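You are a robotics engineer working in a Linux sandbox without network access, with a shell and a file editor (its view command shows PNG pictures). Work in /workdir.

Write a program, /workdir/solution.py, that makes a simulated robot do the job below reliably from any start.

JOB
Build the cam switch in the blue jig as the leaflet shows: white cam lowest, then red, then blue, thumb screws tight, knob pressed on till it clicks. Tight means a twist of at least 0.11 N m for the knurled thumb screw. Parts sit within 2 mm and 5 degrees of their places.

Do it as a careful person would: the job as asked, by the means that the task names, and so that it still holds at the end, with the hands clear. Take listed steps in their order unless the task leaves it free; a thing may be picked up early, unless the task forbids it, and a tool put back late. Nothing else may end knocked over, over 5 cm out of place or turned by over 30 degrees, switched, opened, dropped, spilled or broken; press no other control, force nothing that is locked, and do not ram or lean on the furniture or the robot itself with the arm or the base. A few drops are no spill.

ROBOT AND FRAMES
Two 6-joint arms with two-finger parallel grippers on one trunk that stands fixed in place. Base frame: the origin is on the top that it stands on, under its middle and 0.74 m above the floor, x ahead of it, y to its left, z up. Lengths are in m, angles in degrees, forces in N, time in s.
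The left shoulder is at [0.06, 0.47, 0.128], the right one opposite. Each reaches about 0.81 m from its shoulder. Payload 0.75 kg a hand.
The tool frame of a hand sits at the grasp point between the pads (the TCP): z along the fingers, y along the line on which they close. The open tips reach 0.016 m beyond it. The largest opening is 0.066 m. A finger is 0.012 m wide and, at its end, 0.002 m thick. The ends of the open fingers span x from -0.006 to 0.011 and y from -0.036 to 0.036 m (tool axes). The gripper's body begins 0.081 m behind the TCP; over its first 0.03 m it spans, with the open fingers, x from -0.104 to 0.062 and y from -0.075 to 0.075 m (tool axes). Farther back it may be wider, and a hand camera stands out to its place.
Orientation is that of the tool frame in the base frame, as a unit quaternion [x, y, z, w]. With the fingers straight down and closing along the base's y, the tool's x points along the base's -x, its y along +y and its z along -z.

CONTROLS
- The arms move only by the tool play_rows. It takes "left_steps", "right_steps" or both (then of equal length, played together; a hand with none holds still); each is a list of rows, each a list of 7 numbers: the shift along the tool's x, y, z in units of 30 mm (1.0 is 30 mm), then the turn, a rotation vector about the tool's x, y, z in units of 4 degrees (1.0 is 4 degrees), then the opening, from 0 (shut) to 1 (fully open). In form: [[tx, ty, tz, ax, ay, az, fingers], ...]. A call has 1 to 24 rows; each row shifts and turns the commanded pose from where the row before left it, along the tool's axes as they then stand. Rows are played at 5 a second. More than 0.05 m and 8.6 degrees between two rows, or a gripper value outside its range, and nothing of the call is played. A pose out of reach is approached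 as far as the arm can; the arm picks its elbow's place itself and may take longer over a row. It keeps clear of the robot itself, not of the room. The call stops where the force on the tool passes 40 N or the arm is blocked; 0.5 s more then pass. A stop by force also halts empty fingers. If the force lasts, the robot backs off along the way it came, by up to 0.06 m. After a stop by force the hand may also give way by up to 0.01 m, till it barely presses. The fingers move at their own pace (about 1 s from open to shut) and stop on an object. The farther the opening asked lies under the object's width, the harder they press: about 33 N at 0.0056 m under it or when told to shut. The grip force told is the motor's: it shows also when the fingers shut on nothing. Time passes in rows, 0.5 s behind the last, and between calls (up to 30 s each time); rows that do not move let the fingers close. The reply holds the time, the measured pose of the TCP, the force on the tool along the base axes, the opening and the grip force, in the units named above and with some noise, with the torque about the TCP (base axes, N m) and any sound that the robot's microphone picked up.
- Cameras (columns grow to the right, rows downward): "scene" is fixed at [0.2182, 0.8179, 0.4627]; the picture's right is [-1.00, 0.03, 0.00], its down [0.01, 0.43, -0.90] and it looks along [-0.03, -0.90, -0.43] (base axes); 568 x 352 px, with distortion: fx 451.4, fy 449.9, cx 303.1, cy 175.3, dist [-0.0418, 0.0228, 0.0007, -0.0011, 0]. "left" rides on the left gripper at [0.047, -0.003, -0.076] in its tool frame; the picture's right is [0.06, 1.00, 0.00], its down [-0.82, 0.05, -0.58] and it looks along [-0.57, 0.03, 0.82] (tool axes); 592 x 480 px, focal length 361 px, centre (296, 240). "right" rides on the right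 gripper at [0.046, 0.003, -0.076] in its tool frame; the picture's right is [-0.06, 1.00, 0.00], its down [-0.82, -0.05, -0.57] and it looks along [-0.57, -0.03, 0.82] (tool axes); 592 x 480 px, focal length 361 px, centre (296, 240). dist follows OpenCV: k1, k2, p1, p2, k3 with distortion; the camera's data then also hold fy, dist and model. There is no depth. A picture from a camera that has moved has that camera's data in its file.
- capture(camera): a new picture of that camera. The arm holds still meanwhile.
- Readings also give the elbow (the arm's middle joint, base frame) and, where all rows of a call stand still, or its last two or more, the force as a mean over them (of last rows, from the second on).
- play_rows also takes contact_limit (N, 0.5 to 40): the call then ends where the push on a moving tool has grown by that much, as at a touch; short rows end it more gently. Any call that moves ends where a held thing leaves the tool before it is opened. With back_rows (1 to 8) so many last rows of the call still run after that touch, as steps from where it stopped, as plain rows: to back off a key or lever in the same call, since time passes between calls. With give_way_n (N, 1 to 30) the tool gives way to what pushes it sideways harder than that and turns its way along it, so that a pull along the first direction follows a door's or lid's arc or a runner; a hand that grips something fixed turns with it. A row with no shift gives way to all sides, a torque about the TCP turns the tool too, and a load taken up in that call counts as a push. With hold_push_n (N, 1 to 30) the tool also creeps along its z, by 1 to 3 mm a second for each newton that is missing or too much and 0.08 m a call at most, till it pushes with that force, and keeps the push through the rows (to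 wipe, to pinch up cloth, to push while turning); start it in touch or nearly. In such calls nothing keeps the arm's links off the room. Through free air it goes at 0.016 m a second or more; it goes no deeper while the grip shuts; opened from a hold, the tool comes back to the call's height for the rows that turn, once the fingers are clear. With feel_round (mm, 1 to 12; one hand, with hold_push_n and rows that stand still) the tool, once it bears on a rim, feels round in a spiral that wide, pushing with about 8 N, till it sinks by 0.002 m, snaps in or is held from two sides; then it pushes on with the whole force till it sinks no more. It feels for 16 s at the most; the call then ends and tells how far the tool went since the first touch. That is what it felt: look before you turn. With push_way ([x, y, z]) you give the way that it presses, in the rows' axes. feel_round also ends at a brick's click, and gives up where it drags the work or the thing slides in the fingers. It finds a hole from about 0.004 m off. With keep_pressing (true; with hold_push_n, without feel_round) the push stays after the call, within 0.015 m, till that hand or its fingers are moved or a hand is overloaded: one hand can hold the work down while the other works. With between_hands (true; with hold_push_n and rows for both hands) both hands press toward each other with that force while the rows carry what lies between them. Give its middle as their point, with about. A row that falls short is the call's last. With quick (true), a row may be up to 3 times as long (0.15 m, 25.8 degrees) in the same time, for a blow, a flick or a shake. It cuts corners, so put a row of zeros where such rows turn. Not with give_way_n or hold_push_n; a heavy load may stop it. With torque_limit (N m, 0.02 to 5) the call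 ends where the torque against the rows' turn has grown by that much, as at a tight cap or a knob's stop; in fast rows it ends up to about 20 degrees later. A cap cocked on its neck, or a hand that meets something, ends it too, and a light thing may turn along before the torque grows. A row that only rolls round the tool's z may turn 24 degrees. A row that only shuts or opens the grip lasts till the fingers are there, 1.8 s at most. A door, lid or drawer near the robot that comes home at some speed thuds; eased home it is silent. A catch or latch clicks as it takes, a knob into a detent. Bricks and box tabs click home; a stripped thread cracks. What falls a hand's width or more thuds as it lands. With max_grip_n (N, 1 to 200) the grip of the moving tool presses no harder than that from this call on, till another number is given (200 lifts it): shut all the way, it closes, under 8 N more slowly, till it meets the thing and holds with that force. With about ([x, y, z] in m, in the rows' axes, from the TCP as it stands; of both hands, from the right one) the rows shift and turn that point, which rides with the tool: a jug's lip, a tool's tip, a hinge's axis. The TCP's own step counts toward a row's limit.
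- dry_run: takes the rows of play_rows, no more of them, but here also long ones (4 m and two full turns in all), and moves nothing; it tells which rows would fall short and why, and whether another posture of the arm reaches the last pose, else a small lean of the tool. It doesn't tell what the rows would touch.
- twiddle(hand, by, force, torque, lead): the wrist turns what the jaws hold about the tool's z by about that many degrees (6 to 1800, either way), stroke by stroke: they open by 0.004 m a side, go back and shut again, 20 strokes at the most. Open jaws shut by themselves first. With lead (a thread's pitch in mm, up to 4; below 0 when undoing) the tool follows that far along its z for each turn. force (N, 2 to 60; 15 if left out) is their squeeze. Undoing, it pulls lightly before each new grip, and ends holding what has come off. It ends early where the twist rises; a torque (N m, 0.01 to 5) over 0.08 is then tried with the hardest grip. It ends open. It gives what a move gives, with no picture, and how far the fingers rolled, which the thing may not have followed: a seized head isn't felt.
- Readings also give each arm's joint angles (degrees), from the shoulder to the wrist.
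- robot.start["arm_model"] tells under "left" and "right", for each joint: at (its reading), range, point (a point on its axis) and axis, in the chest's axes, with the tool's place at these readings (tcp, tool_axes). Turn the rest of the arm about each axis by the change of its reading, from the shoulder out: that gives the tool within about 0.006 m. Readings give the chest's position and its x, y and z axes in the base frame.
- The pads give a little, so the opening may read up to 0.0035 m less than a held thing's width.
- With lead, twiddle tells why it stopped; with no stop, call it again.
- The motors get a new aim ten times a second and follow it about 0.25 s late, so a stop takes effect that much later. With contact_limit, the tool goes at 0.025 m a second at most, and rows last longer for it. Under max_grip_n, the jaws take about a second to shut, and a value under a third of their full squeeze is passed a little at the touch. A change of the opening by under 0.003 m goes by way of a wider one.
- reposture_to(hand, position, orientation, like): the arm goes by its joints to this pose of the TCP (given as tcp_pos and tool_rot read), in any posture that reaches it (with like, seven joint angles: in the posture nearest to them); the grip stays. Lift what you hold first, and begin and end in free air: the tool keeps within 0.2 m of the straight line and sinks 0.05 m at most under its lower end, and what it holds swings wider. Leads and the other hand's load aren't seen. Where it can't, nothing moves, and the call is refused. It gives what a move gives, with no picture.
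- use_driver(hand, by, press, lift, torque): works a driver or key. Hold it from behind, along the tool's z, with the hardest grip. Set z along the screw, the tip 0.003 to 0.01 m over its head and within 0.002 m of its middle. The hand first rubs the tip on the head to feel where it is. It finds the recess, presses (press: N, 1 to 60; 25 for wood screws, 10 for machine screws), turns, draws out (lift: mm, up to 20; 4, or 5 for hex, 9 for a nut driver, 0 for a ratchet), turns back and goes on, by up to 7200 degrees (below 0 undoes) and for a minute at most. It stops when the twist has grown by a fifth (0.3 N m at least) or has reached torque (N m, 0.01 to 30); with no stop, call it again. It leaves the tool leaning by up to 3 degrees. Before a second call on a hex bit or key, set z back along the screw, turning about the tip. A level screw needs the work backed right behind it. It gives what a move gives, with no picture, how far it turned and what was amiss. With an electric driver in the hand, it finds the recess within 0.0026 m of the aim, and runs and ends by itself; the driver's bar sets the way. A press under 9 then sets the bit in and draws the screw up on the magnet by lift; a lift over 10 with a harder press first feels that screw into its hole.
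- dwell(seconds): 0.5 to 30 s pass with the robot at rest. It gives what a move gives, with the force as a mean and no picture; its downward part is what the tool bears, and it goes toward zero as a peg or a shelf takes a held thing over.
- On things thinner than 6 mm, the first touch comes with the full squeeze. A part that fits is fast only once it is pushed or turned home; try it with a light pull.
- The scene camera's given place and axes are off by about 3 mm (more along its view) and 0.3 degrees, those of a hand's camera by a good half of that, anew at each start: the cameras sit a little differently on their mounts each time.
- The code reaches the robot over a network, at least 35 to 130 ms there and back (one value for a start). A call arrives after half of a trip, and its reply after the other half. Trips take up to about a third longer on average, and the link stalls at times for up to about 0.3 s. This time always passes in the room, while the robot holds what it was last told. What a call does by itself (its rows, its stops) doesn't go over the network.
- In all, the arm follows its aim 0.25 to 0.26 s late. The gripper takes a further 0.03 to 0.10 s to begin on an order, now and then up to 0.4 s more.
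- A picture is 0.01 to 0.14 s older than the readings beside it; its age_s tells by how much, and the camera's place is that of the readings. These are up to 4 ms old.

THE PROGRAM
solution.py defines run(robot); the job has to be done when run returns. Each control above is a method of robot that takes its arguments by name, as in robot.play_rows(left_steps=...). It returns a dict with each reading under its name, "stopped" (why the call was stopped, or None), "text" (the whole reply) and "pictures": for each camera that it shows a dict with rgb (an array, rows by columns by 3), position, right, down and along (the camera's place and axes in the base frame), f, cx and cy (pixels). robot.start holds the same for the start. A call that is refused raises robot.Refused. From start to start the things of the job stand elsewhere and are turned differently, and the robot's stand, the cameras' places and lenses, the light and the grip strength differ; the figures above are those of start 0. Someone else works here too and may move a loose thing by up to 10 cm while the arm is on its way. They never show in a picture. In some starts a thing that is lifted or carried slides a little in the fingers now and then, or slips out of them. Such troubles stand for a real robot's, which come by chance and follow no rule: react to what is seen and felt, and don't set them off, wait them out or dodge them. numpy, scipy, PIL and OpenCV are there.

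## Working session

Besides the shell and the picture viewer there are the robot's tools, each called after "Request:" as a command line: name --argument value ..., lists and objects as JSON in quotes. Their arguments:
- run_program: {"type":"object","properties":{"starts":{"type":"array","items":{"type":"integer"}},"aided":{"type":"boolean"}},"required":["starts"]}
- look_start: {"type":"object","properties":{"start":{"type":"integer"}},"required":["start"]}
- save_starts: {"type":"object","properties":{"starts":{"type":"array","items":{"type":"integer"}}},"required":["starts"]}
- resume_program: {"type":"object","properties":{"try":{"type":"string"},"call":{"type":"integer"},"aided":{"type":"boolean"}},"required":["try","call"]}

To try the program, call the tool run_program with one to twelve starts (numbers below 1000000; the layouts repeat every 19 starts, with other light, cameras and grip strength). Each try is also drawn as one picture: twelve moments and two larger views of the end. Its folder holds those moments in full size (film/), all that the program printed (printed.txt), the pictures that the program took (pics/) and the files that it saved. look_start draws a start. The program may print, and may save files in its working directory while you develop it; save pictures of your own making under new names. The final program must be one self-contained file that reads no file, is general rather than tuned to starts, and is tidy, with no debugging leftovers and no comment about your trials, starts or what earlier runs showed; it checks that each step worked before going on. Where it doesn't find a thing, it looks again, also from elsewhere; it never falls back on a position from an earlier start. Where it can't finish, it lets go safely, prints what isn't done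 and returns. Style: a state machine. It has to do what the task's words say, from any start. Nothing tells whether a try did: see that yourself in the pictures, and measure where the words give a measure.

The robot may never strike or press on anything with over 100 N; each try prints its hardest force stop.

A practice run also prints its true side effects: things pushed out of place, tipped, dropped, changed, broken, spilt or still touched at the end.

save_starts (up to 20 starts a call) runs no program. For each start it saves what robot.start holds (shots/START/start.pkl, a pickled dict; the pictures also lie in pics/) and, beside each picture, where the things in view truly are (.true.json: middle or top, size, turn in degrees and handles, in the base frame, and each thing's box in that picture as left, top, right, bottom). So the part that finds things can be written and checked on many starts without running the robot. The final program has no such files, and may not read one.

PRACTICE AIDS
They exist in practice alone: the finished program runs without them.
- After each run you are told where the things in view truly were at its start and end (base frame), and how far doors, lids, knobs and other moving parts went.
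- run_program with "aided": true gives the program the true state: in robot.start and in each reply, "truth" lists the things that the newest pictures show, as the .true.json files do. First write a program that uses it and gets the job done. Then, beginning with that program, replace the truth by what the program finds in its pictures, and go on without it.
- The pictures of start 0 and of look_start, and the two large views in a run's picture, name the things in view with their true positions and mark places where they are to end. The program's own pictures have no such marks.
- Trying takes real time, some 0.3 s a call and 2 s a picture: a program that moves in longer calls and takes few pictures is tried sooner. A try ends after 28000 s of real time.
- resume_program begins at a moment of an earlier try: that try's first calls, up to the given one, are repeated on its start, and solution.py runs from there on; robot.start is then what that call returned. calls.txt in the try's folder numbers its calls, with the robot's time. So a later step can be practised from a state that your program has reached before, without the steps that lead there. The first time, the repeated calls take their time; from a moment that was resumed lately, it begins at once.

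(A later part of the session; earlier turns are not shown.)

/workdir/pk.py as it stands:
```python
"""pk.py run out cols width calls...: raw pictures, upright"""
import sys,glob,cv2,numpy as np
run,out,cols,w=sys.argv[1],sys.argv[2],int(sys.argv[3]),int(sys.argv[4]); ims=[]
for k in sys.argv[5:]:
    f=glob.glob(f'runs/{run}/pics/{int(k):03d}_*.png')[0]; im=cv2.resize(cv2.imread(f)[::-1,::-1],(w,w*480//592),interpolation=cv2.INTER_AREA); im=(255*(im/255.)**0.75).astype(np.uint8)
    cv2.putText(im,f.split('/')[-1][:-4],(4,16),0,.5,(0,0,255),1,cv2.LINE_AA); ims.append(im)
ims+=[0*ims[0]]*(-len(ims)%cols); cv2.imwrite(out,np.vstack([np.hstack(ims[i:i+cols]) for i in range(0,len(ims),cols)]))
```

Request:
run_program --starts '[89,97,105,106,107,109,110,111,112,113,114,127]'

```text
start 89: the program ran to its end; ended at 1359 s after 1175 calls; force stops 0; side effects: none; picture: runs/038_start89/film.png
truly, at the start (base frame, m): switch foot middle [0.066, 0.11, 0.014], turned -77.0 degrees; contact deck middle [0.04, 0.208, 0.012], turned -93.0 degrees; white cam middle [0.136, 0.076, 0.013], turned -93.0 degrees; contact bridge middle [-0.015, 0.084, 0.007], turned -90.0 degrees; contact bridge middle [0.213, -0.003, 0.007], turned -77.0 degrees; contact deck middle [0.142, 0.357, 0.012], turned -104.0 degrees; red cam middle [0.037, -0.095, 0.013], turned -103.0 degrees; contact bridge middle [0.162, -0.004, 0.007], turned -70.0 degrees; contact bridge middle [0.095, -0.022, 0.007], turned -76.0 degrees; contact deck middle [0.225, 0.191, 0.012], turned -105.0 degrees; blue cam middle [0.11, -0.075, 0.013], turned 12.0 degrees; contact bridge middle [0.159, -0.047, 0.007], turned -80.0 degrees; contact bridge middle [0.099, -0.169, 0.007],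 turned -98.0 degrees; detent housing middle [-0.001, 0.337, 0.01], turned -101.0 degrees; star wheel middle [0.022, -0.22, 0.02], turned -42.0 degrees; front plate middle [0.239, 0.374, 0.007], turned -116.0 degrees
truly, at the end (base frame, m): switch foot middle [0.19, 0.07, 0.03], turned -90.0 degrees; contact deck middle [0.19, 0.07, 0.045], turned -91.0 degrees; contact deck middle [0.19, 0.071, 0.081], turned 89.0 degrees; contact deck middle [0.19, 0.071, 0.063], turned -91.0 degrees; detent housing middle [0.19, 0.07, 0.097], turned -91.0 degrees; star wheel middle [0.191, 0.07, 0.11], turned -90.0 degrees; front plate middle [0.19, 0.07, 0.109], turned 89.0 degrees; dial ring middle [0.19, 0.07, 0.115], turned -90.0 degrees; knurled thumb screw middle [0.169, 0.091, 0.076], turned -127.0 degrees; knurled thumb screw middle [0.211, 0.049, 0.076], turned -59.0 degrees; bar knob middle [0.191, 0.07, 0.134], turned -90.0 degrees; leaflet middle [0.425, 0.059, 0.133], turned -97.0 degrees

start 97: the program ran to its end; ended at 1383 s after 1206 calls; force stops 0; side effects: none; picture: runs/038_start97/film.png
truly, at the start (base frame, m): switch foot middle [0.262, -0.069, 0.014], turned 126.0 degrees; contact deck middle [0.148, -0.14, 0.012], turned 101.0 degrees; white cam middle [0.174, 0.021, 0.013], turned 133.0 degrees; contact bridge middle [0.256, 0.048, 0.007], turned 101.0 degrees; contact bridge middle [0.115, 0.1, 0.007], turned 104.0 degrees; contact deck middle [0.144, -0.28, 0.012], turned 62.0 degrees; red cam middle [0.297, 0.102, 0.013], turned 60.0 degrees; contact bridge middle [0.216, 0.152, 0.007], turned 138.0 degrees; contact bridge middle [0.113, 0.162, 0.007], turned 93.0 degrees; contact deck middle [0.057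, -0.146, 0.012], turned 110.0 degrees; blue cam middle [0.295, 0.17, 0.013], turned 144.0 degrees; contact bridge middle [0.21, 0.241, 0.007], turned 69.0 degrees; contact bridge middle [0.151, 0.221, 0.007], turned 101.0 degrees; detent housing middle [0.3, -0.263, 0.01], turned 72.0 degrees; star wheel middle [0.267, 0.296, 0.02], turned 135.0 degrees; front plate middle [0.008, -0.31, 0.007], turned 116.0 degrees
truly, at the end (base frame, m): switch foot middle [0.11, -0.02, 0.03], turned 90.0 degrees; contact deck middle [0.11, -0.02, 0.063], turned 90.0 degrees; contact deck middle [0.11, -0.02, 0.045], turned 90.0 degrees; contact deck middle [0.11, -0.019, 0.081], turned 90.0 degrees; detent housing middle [0.11, -0.019, 0.097], turned 89.0 degrees; front plate middle [0.111, -0.019, 0.109], turned 89.0 degrees; dial ring middle [0.111, -0.019, 0.115], turned 89.0 degrees; knurled thumb screw middle [0.131, -0.041, 0.076], turned 6.0 degrees; knurled thumb screw middle [0.089, 0.001, 0.076], turned 71.0 degrees; bar knob middle [0.11, -0.019, 0.134], turned 90.0 degrees

start 105: the program ran to its end; ended at 1254 s after 1107 calls; force stops 0; side effects: none; picture: runs/038_start105/film.png
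truly, at the start (base frame, m): switch foot middle [0.038, 0.14, 0.014], turned -113.0 degrees; contact deck middle [0.151, 0.158, 0.012], turned -120.0 degrees; white cam middle [0.071, -0.041, 0.013], turned -39.0 degrees; contact bridge middle [0.205, -0.075, 0.007], turned -114.0 degrees; contact bridge middle [0.154, -0.101, 0.007], turned -110.0 degrees; contact deck middle [0.135, 0.293, 0.012], turned -85.0 degrees; red cam middle [0.16, -0.162, 0.013], turned -143.0 degrees; contact bridge middle [0.119, -0.047, 0.007], turned -56.0 degrees; contact bridge middle [0.032, -0.086, 0.007], turned -85.0 degrees; contact deck middle [0.269, 0.119, 0.012], turned -70.0 degrees; blue cam middle [0.022, -0.187, 0.013], turned -53.0 degrees; contact bridge middle [0.078, -0.236, 0.007], turned -81.0 degrees; contact bridge middle [0.103, -0.152, 0.007], turned -66.0 degrees; detent housing middle [0.037, 0.28, 0.01], turned -102.0 degrees; star wheel middle [-0.014, -0.267, 0.02], turned -67.0 degrees; front plate middle [0.343, 0.31, 0.007], turned -90.0 degrees
truly, at the end (base frame, m): switch foot middle [0.19, 0.02, 0.03], turned -90.0 degrees; contact deck middle [0.19, 0.02, 0.063], turned -90.0 degrees; contact deck middle [0.19, 0.02, 0.045], turned -90.0 degrees; contact deck middle [0.19, 0.02, 0.081], turned -90.0 degrees; detent housing middle [0.19, 0.019, 0.097], turned -90.0 degrees; star wheel middle [0.19, 0.019, 0.11], turned -90.0 degrees; front plate middle [0.19, 0.019, 0.109], turned 90.0 degrees; dial ring middle [0.19, 0.019, 0.115], turned -90.0 degrees; knurled thumb screw middle [0.169, 0.041, 0.076], turned -99.0 degrees; knurled thumb screw middle [0.211, -0.001, 0.076], turned -75.0 degrees; bar knob middle [0.19, 0.019, 0.134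], turned -91.0 degrees

start 106: the program ran to its end; ended at 1307 s after 1080 calls; force stops 0; side effects: none; picture: runs/038_start106/film.png
truly, at the start (base frame, m): switch foot middle [0.081, 0.083, 0.014], turned -80.0 degrees; contact deck middle [0.163, 0.183, 0.012], turned -84.0 degrees; white cam middle [0.117, 0.004, 0.013], turned -41.0 degrees; contact bridge middle [0.087, -0.068, 0.007], turned -62.0 degrees; contact bridge middle [0.156, -0.067, 0.007], turned -80.0 degrees; contact deck middle [0.16, 0.295, 0.012], turned -120.0 degrees; red cam middle [-0.01, -0.158, 0.013], turned -137.0 degrees; contact bridge middle [0.099, -0.169, 0.007], turned -107.0 degrees; contact bridge middle [0.069, -0.134, 0.007], turned -125.0 degrees; contact deck middle [0.342, 0.12, 0.012], turned -65.0 degrees; blue cam middle [0.14, -0.119, 0.013], turned -8.0 degrees; contact bridge middle [0.081, -0.249, 0.007], turned -75.0 degrees; contact bridge middle [0.269, -0.211, 0.007], turned -84.0 degrees; detent housing middle [0.056, 0.282, 0.01], turned -96.0 degrees; star wheel middle [-0.015, -0.268, 0.02], turned -99.0 degrees; front plate middle [0.331, 0.226, 0.007], turned -69.0 degrees
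truly, at the end (base frame, m): switch foot middle [0.19, 0.02, 0.03], turned -91.0 degrees; contact deck middle [0.19, 0.02, 0.063], turned -90.0 degrees; contact deck middle [0.19, 0.02, 0.045], turned -90.0 degrees; contact deck middle [0.189, 0.02, 0.081], turned -90.0 degrees; detent housing middle [0.189, 0.021, 0.097], turned -90.0 degrees; star wheel middle [0.189, 0.021, 0.11], turned -91.0 degrees; front plate middle [0.189, 0.02, 0.109], turned -91.0 degrees; dial ring middle [0.189, 0.02, 0.115], turned -91.0 degrees; knurled thumb screw middle [0.169, 0.041, 0.076], turned -86.0 degrees; knurled thumb screw middle [0.211, -0.001, 0.076], turned -102.0 degrees; bar knob middle [0.188, 0.021, 0.134], turned -91.0 degrees; leaflet middle [0.495, 0.087, 0.133], turned -91.0 degrees

start 107: the program ran to its end; ended at 900 s after 678 calls; force stops 0; side effects: none; picture: runs/038_start107/film.png
truly, at the start (base frame, m): switch foot middle [0.001, 0.162, 0.014], turned -79.0 degrees; contact deck middle [0.145, 0.166, 0.012], turned -96.0 degrees; white cam middle [0.012, -0.105, 0.013], turned -63.0 degrees; contact bridge middle [0.128, -0.008, 0.007], turned -115.0 degrees; contact bridge middle [0.255, -0.017, 0.007], turned -87.0 degrees; contact deck middle [0.175, 0.301, 0.012], turned -51.0 degrees; red cam middle [0.131, -0.131, 0.013], turned -91.0 degrees; contact bridge middle [0.106, -0.076, 0.007], turned -87.0 degrees; contact bridge middle [0.177, -0.128, 0.007], turned -78.0 degrees; contact deck middle [0.271, 0.073, 0.012], turned -72.0 degrees; blue cam middle [0.078, -0.161, 0.013], turned -47.0 degrees; contact bridge middle [0.147, -0.27, 0.007], turned -87.0 degrees; contact bridge middle [0.146, -0.192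, 0.007], turned -64.0 degrees; detent housing middle [0.015, 0.272, 0.01], turned -76.0 degrees; star wheel middle [-0.006, -0.282, 0.02], turned -72.0 degrees; front plate middle [0.269, 0.318, 0.007], turned -115.0 degrees
truly, at the end (base frame, m): switch foot middle [0.19, 0.02, 0.03], turned -90.0 degrees; contact deck middle [0.191, 0.021, 0.064], turned -90.0 degrees; contact deck middle [0.191, 0.021, 0.046], turned -90.0 degrees; contact deck middle [0.191, 0.021, 0.082], turned 90.0 degrees; detent housing middle [0.191, 0.02, 0.098], turned -90.0 degrees; star wheel middle [0.191, 0.021, 0.111], turned -89.0 degrees; front plate middle [0.224, 0.162, 0.007], turned -107.0 degrees; dial ring middle [0.068, -0.279, 0.005], turned -22.0 degrees; knurled thumb screw middle [0.251, -0.121, 0.054], turned -90.0 degrees; knurled thumb screw middle [0.252, -0.169, 0.054], turned -90.0 degrees; bar knob middle [0.336, -0.163, 0.014], turned -92.0 degrees; leaflet middle [0.447, 0.159, 0.133], turned -86.0 degrees
Not done: plate, screw, screw, dial ring, knob

start 109: the program ran to its end; ended at 1327 s after 1072 calls; force stops 0; side effects: none; picture: runs/038_start109/film.png
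truly, at the start (base frame, m): switch foot middle [0.209, -0.057, 0.014], turned 95.0 degrees; contact deck middle [0.158, -0.182, 0.012], turned 59.0 degrees; white cam middle [0.326, 0.026, 0.013], turned 120.0 degrees; contact bridge middle [0.21, 0.101, 0.007], turned 109.0 degrees; contact bridge middle [0.268, 0.018, 0.007], turned 120.0 degrees; contact deck middle [0.117, -0.307, 0.012], turned 95.0 degrees; red cam middle [0.163, 0.052, 0.013], turned 60.0 degrees; contact bridge middle [0.218, 0.032, 0.007], turned 82.0 degrees; contact bridge middle [0.072, 0.07, 0.007], turned 110.0 degrees; contact deck middle [0.04, -0.146, 0.012], turned 124.0 degrees; blue cam middle [0.217, 0.236, 0.013], turned 131.0 degrees; contact bridge middle [0.151, 0.094, 0.007], turned 87.0 degrees; contact bridge middle [0.121, 0.183, 0.007], turned 105.0 degrees; detent housing middle [0.274, -0.161, 0.01], turned 57.0 degrees; star wheel middle [0.162, 0.353, 0.02], turned 83.0 degrees; front plate middle [0.031, -0.286, 0.007], turned 68.0 degrees
truly, at the end (base frame, m): switch foot middle [0.11, -0.02, 0.03], turned 90.0 degrees; contact deck middle [0.11, -0.02, 0.063], turned 90.0 degrees; contact deck middle [0.11, -0.02, 0.045], turned 90.0 degrees; contact deck middle [0.111, -0.021, 0.081], turned 90.0 degrees; detent housing middle [0.111, -0.021, 0.097], turned 90.0 degrees; front plate middle [0.111, -0.021, 0.109], turned 90.0 degrees; dial ring middle [0.111, -0.021, 0.115], turned 90.0 degrees; knurled thumb screw middle [0.131, -0.041, 0.076], turned 34.0 degrees; knurled thumb screw middle [0.089, 0.001, 0.076], turned 84.0 degrees; bar knob middle [0.111, -0.021, 0.134], turned -91.0 degrees

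start 110: the program ran to its end; ended at 1201 s after 1063 calls; force stops 0; side effects: none; picture: runs/038_start110/film.png
truly, at the start (base frame, m): switch foot middle [0.3, -0.042, 0.014], turned 101.0 degrees; contact deck middle [0.193, -0.154, 0.012], turned 82.0 degrees; white cam middle [0.228, -0.038, 0.013], turned 120.0 degrees; contact bridge middle [0.226, 0.006, 0.007], turned 73.0 degrees; contact bridge middle [0.127, 0.097, 0.007], turned 103.0 degrees; contact deck middle [0.149, -0.241, 0.012], turned 104.0 degrees; red cam middle [0.275, 0.133, 0.013], turned 94.0 degrees; contact bridge middle [0.109, 0.215, 0.007], turned 93.0 degrees; contact bridge middle [0.273, 0.059, 0.007], turned 86.0 degrees; contact deck middle [0.053, -0.144, 0.012], turned 110.0 degrees; blue cam middle [0.215, 0.254, 0.013], turned 171.0 degrees; contact bridge middle [0.194, 0.207, 0.007], turned 86.0 degrees; contact bridge middle [0.179, 0.15, 0.007], turned 58.0 degrees; detent housing middle [0.282, -0.183, 0.01], turned 70.0 degrees; star wheel middle [0.301, 0.274, 0.02], turned 129.0 degrees; front plate middle [0.045, -0.276, 0.007], turned 111.0 degrees
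truly, at the end (base frame, m): switch foot middle [0.11, -0.02, 0.03], turned 90.0 degrees; contact deck middle [0.11, -0.02, 0.081], turned 90.0 degrees; contact deck middle [0.11, -0.02, 0.045], turned 90.0 degrees; contact deck middle [0.11, -0.02, 0.063], turned 90.0 degrees; detent housing middle [0.11, -0.019, 0.097], turned 90.0 degrees; front plate middle [0.11, -0.019, 0.109], turned 90.0 degrees; dial ring middle [0.11, -0.02, 0.115], turned 90.0 degrees; knurled thumb screw middle [0.131, -0.041, 0.076], turned 46.0 degrees; knurled thumb screw middle [0.089, 0.001, 0.076], turned 72.0 degrees; bar knob middle [0.11, -0.02, 0.134], turned -90.0 degrees

start 111: the program ran to its end; ended at 1304 s after 1110 calls; force stops 0; side effects: none; picture: runs/038_start111/film.png
truly, at the start (base frame, m): switch foot middle [0.282, -0.117, 0.014], turned 128.0 degrees; contact deck middle [0.173, -0.125, 0.012], turned 76.0 degrees; white cam middle [0.253, 0.092, 0.013], turned 97.0 degrees; contact bridge middle [0.297, 0.046, 0.007], turned 68.0 degrees; contact bridge middle [0.187, 0.064, 0.007], turned 60.0 degrees; contact deck middle [0.133, -0.295, 0.012], turned 85.0 degrees; red cam middle [0.304, 0.118, 0.013], turned 91.0 degrees; contact bridge middle [0.222, 0.145, 0.007], turned 63.0 degrees; contact bridge middle [0.14, 0.182, 0.007], turned 80.0 degrees; contact deck middle [0.033, -0.21, 0.012], turned 94.0 degrees; blue cam middle [0.317, 0.212, 0.013], turned 165.0 degrees; contact bridge middle [0.218, 0.216, 0.007], turned 66.0 degrees; contact bridge middle [0.069, 0.21, 0.007], turned 86.0 degrees; detent housing middle [0.284, -0.266, 0.01], turned 96.0 degrees; star wheel middle [0.26, 0.305, 0.02], turned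 81.0 degrees; front plate middle [0.043, -0.302, 0.007], turned 56.0 degrees
truly, at the end (base frame, m): switch foot middle [0.11, -0.02, 0.03], turned 90.0 degrees; contact deck middle [0.111, -0.02, 0.081], turned 90.0 degrees; contact deck middle [0.11, -0.02, 0.045], turned 90.0 degrees; contact deck middle [0.11, -0.02, 0.063], turned 90.0 degrees; detent housing middle [0.111, -0.02, 0.097], turned 90.0 degrees; front plate middle [0.111, -0.02, 0.109], turned 90.0 degrees; dial ring middle [0.111, -0.02, 0.115], turned 90.0 degrees; knurled thumb screw middle [0.131, -0.041, 0.076], turned 37.0 degrees; knurled thumb screw middle [0.089, 0.001, 0.076], turned 62.0 degrees; bar knob middle [0.111, -0.021, 0.134], turned -90.0 degrees

start 112: the program ran to its end; ended at 1349 s after 1114 calls; force stops 0; side effects: none; picture: runs/038_start112/film.png
truly, at the start (base frame, m): switch foot middle [0.224, -0.036, 0.014], turned 80.0 degrees; contact deck middle [0.157, -0.149, 0.012], turned 69.0 degrees; white cam middle [0.272, 0.092, 0.013], turned 106.0 degrees; contact bridge middle [0.269, 0.05, 0.007], turned 70.0 degrees; contact bridge middle [0.103, 0.09, 0.007], turned 49.0 degrees; contact deck middle [0.162, -0.325, 0.012], turned 135.0 degrees; red cam middle [0.179, 0.22, 0.013], turned 96.0 degrees; contact bridge middle [0.15, 0.057, 0.007], turned 85.0 degrees; contact bridge middle [0.045, 0.082, 0.007], turned 109.0 degrees; contact deck middle [0.064, -0.215, 0.012], turned 117.0 degrees; blue cam middle [0.282, 0.143, 0.013], turned 165.0 degrees; contact bridge middle [0.153, 0.09, 0.007], turned 89.0 degrees; contact bridge middle [0.147, 0.137, 0.007], turned 103.0 degrees; detent housing middle [0.26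, -0.291, 0.01], turned 118.0 degrees; star wheel middle [0.236, 0.272, 0.02], turned 140.0 degrees; front plate middle [-0.067, -0.247, 0.007], turned 86.0 degrees
truly, at the end (base frame, m): switch foot middle [0.11, -0.02, 0.03], turned 90.0 degrees; contact deck middle [0.11, -0.02, 0.081], turned 89.0 degrees; contact deck middle [0.11, -0.02, 0.045], turned 90.0 degrees; contact deck middle [0.11, -0.02, 0.063], turned 90.0 degrees; detent housing middle [0.11, -0.02, 0.097], turned 89.0 degrees; front plate middle [0.11, -0.02, 0.109], turned 89.0 degrees; dial ring middle [0.11, -0.02, 0.115], turned 89.0 degrees; knurled thumb screw middle [0.131, -0.041, 0.076], turned 59.0 degrees; knurled thumb screw middle [0.089, 0.001, 0.076], turned 84.0 degrees; bar knob middle [0.11, -0.02, 0.134], turned -90.0 degrees

start 113: the program ran to its end; ended at 1284 s after 1141 calls; force stops 0; side effects: none; picture: runs/038_start113/film.png
truly, at the start (base frame, m): switch foot middle [0.106, 0.004, 0.014], turned -71.0 degrees; contact deck middle [0.059, 0.114, 0.012], turned -96.0 degrees; white cam middle [-0.007, -0.151, 0.013], turned -82.0 degrees; contact bridge middle [0.015, -0.07, 0.007], turned -75.0 degrees; contact bridge middle [0.12, -0.072, 0.007], turned -119.0 degrees; contact deck middle [0.154, 0.136, 0.012], turned -71.0 degrees; red cam middle [0.092, -0.196, 0.013], turned -134.0 degrees; contact bridge middle [0.142, -0.136, 0.007], turned -110.0 degrees; contact bridge middle [0.209, -0.108, 0.007], turned -65.0 degrees; contact deck middle [0.237, 0.16, 0.012], turned -88.0 degrees; blue cam middle [-0.023, -0.276, 0.013], turned -15.0 degrees; contact bridge middle [0.033, -0.161, 0.007], turned -54.0 degrees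; contact bridge middle [0.193, -0.278, 0.007], turned -80.0 degrees; detent housing middle [0.158, 0.247, 0.01], turned -90.0 degrees; star wheel middle [-0.012, -0.332, 0.02], turned -47.0 degrees; front plate middle [0.281, 0.273, 0.007], turned -117.0 degrees
truly, at the end (base frame, m): switch foot middle [0.19, -0.03, 0.03], turned -90.0 degrees; contact deck middle [0.19, -0.03, 0.063], turned -90.0 degrees; contact deck middle [0.19, -0.03, 0.045], turned -90.0 degrees; contact deck middle [0.19, -0.03, 0.081], turned -90.0 degrees; detent housing middle [0.189, -0.03, 0.097], turned -90.0 degrees; star wheel middle [0.189, -0.03, 0.11], turned -89.0 degrees; front plate middle [0.189, -0.03, 0.109], turned -90.0 degrees; dial ring middle [0.189, -0.03, 0.115], turned -90.0 degrees; knurled thumb screw middle [0.169, -0.009, 0.076], turned -159.0 degrees; knurled thumb screw middle [0.211, -0.051, 0.076], turned 103.0 degrees; bar knob middle [0.189, -0.03, 0.134], turned -90.0 degrees; leaflet middle [0.459, -0.089, 0.133], turned -107.0 degrees

start 114: the program ran to its end; ended at 2188 s after 1454 calls; force stops 0; side effects: none; picture: runs/038_start114/film.png
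truly, at the start (base frame, m): switch foot middle [0.183, -0.086, 0.014], turned 89.0 degrees; contact deck middle [0.175, -0.185, 0.012], turned 73.0 degrees; white cam middle [0.254, 0.0, 0.013], turned 81.0 degrees; contact bridge middle [0.204, -0.018, 0.007], turned 70.0 degrees; contact bridge middle [0.262, 0.074, 0.007], turned 55.0 degrees; contact deck middle [0.087, -0.296, 0.012], turned 94.0 degrees; red cam middle [0.303, 0.023, 0.013], turned 92.0 degrees; contact bridge middle [0.199, 0.116, 0.007], turned 118.0 degrees; contact bridge middle [0.186, 0.174, 0.007], turned 83.0 degrees; contact deck middle [0.001, -0.157, 0.012], turned 82.0 degrees; blue cam middle [0.313, 0.126, 0.013], turned -177.0 degrees; contact bridge middle [0.142, 0.166, 0.007], turned 109.0 degrees; contact bridge middle [0.153, 0.248, 0.007], turned 54.0 degrees; detent housing middle [0.296, -0.182, 0.01], turned 75.0 degrees; star wheel middle [0.295, 0.268, 0.02], turned 87.0 degrees; front plate middle [-0.022, -0.256, 0.007], turned 86.0 degrees
truly, at the end (base frame, m): switch foot middle [0.11, -0.02, 0.03], turned 90.0 degrees; contact deck middle [0.11, -0.02, 0.063], turned 89.0 degrees; contact deck middle [0.11, -0.02, 0.045], turned 89.0 degrees; contact deck middle [0.111, -0.02, 0.081], turned 89.0 degrees; detent housing middle [0.111, -0.02, 0.097], turned 89.0 degrees; front plate middle [0.111, -0.02, 0.109], turned 90.0 degrees; dial ring middle [0.111, -0.02, 0.115], turned 91.0 degrees; knurled thumb screw middle [0.131, -0.041, 0.076], turned 60.0 degrees; knurled thumb screw middle [0.089, 0.001, 0.076], turned 78.0 degrees; bar knob middle [0.111, -0.02, 0.134], turned -90.0 degrees

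start 127: the program ran to its end; ended at 1559 s after 1278 calls; force stops 0; side effects: none; picture: runs/038_start127/film.png
truly, at the start (base frame, m): switch foot middle [0.066, 0.11, 0.014], turned -77.0 degrees; contact deck middle [0.04, 0.208, 0.012], turned -93.0 degrees; contact bridge middle [-0.015, 0.084, 0.007], turned -90.0 degrees; contact bridge middle [0.213, -0.003, 0.007], turned -77.0 degrees; contact deck middle [0.142, 0.357, 0.012], turned -104.0 degrees; red cam middle [0.037, -0.095, 0.013], turned -103.0 degrees; contact bridge middle [0.162, -0.004, 0.007], turned -70.0 degrees; contact bridge middle [0.095, -0.022, 0.007], turned -76.0 degrees; contact deck middle [0.225, 0.192, 0.012], turned -105.0 degrees; blue cam middle [0.11, -0.075, 0.013], turned 12.0 degrees; contact bridge middle [0.159, -0.047, 0.007], turned -80.0 degrees; contact bridge middle [0.099, -0.168, 0.007], turned -98.0 degrees; detent housing middle [-0.002, 0.337, 0.01], turned -101.0 degrees; star wheel middle [0.023, -0.22, 0.02], turned -42.0 degrees; front plate middle [0.239, 0.374, 0.007], turned -116.0 degrees; dial ring middle [0.167, -0.219, 0.005], turned -59.0 degrees
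truly, at the end (base frame, m): switch foot middle [0.19, 0.07, 0.03], turned -90.0 degrees; contact deck middle [0.19, 0.07, 0.045], turned -90.0 degrees; contact deck middle [0.191, 0.07, 0.081], turned 90.0 degrees; contact deck middle [0.191, 0.07, 0.063], turned -90.0 degrees; detent housing middle [0.19, 0.07, 0.097], turned -90.0 degrees; star wheel middle [0.19, 0.071, 0.11], turned -89.0 degrees; front plate middle [0.19, 0.07, 0.109], turned 90.0 degrees; dial ring middle [0.19, 0.07, 0.115], turned -90.0 degrees; knurled thumb screw middle [0.211, 0.049, 0.076], turned -64.0 degrees; knurled thumb screw middle [0.169, 0.091, 0.076], turned -159.0 degrees; bar knob middle [0.19, 0.071, 0.134], turned -90.0 degrees; leaflet middle [0.425, 0.06, 0.133], turned -97.0 degrees
```

```bash
cd /workdir; export OMP_NUM_THREADS=1; cmp solution.py runs/038_start107/solution.py && echo same; cat runs/038_start*/printed.txt; timeout 15 python pk.py 038_start107 v/b.png 8 230 $(ls runs/038_start107/pics/*.png | xargs -n1 basename | cut -d_ -f1 | sort -n | tail -48); timeout 25 python layers.py 038 2>&1 | tail -2; ls -l v/a.png v/b.png
```

```text
same
Not done: plate, screw, screw, dial ring, knob
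-rw-r--r-- 1 agent agent 1424697 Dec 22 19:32 v/a.png
-rw-r--r-- 1 agent agent 2694779 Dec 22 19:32 v/b.png
```

View /workdir/v/b.png

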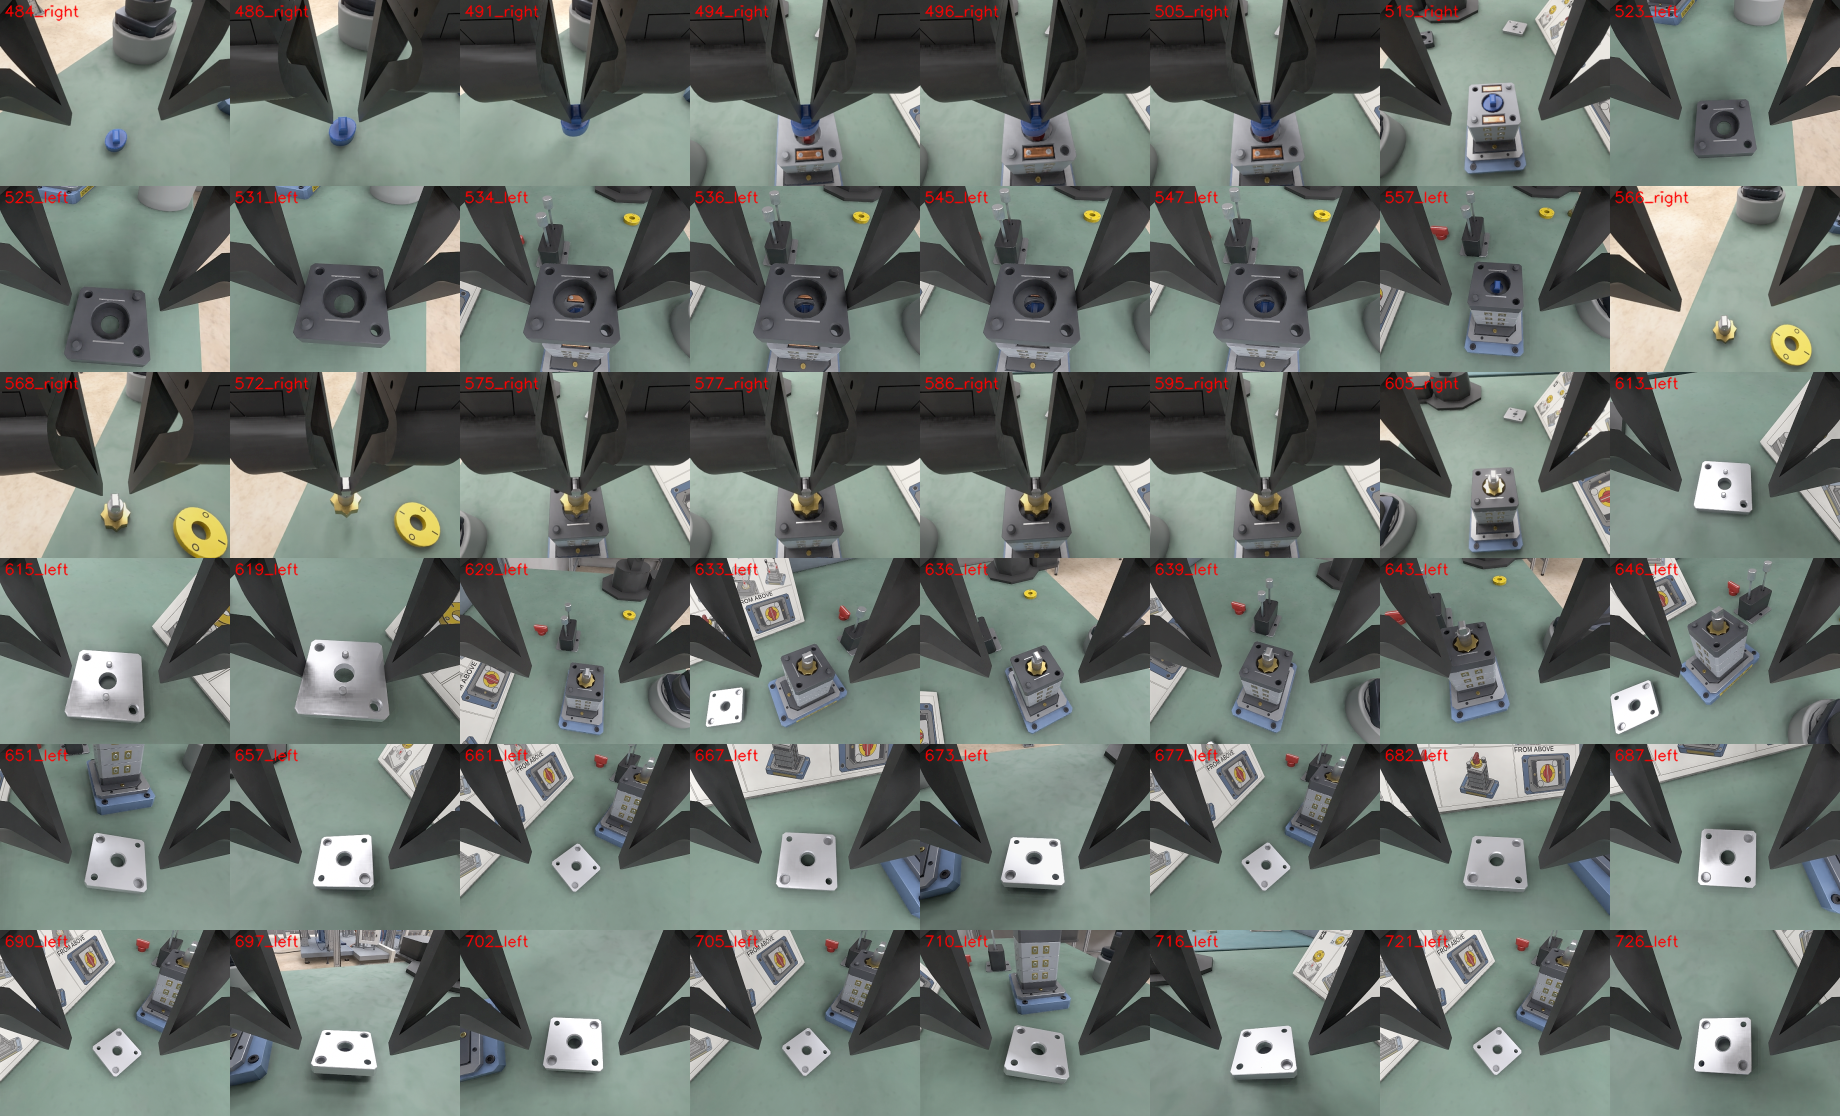

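View /workdir/v/a.png

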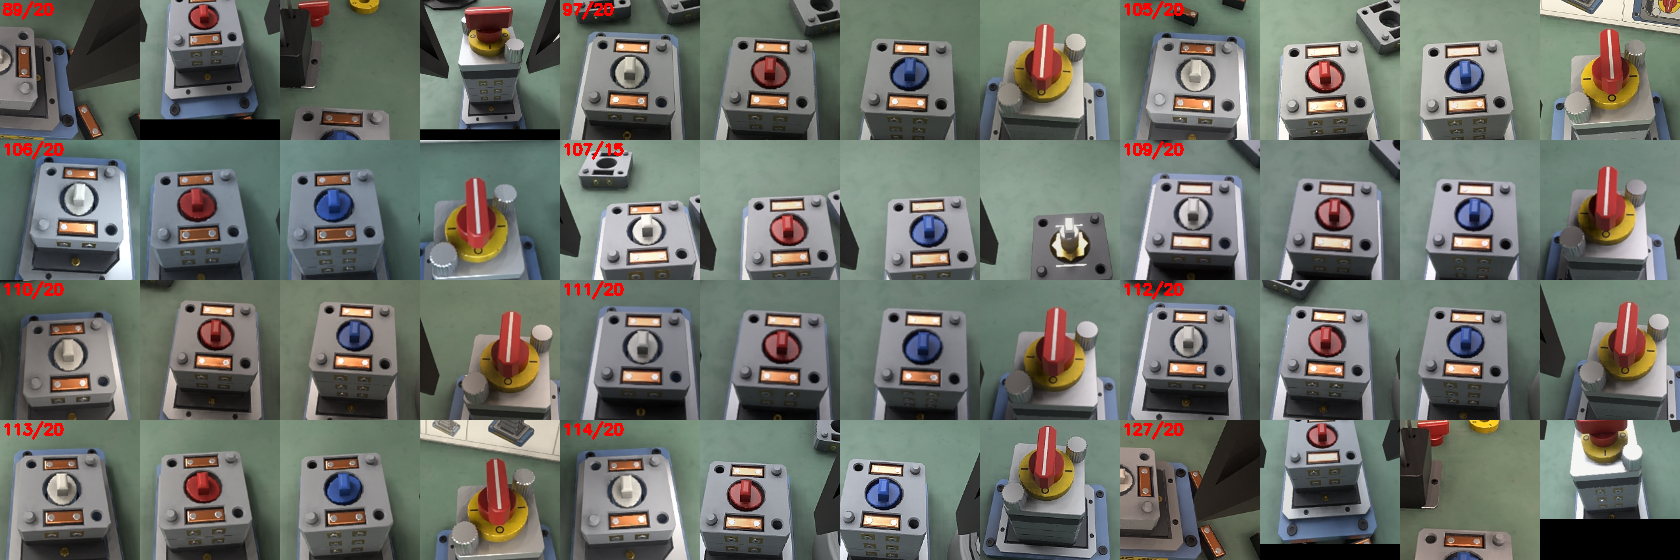

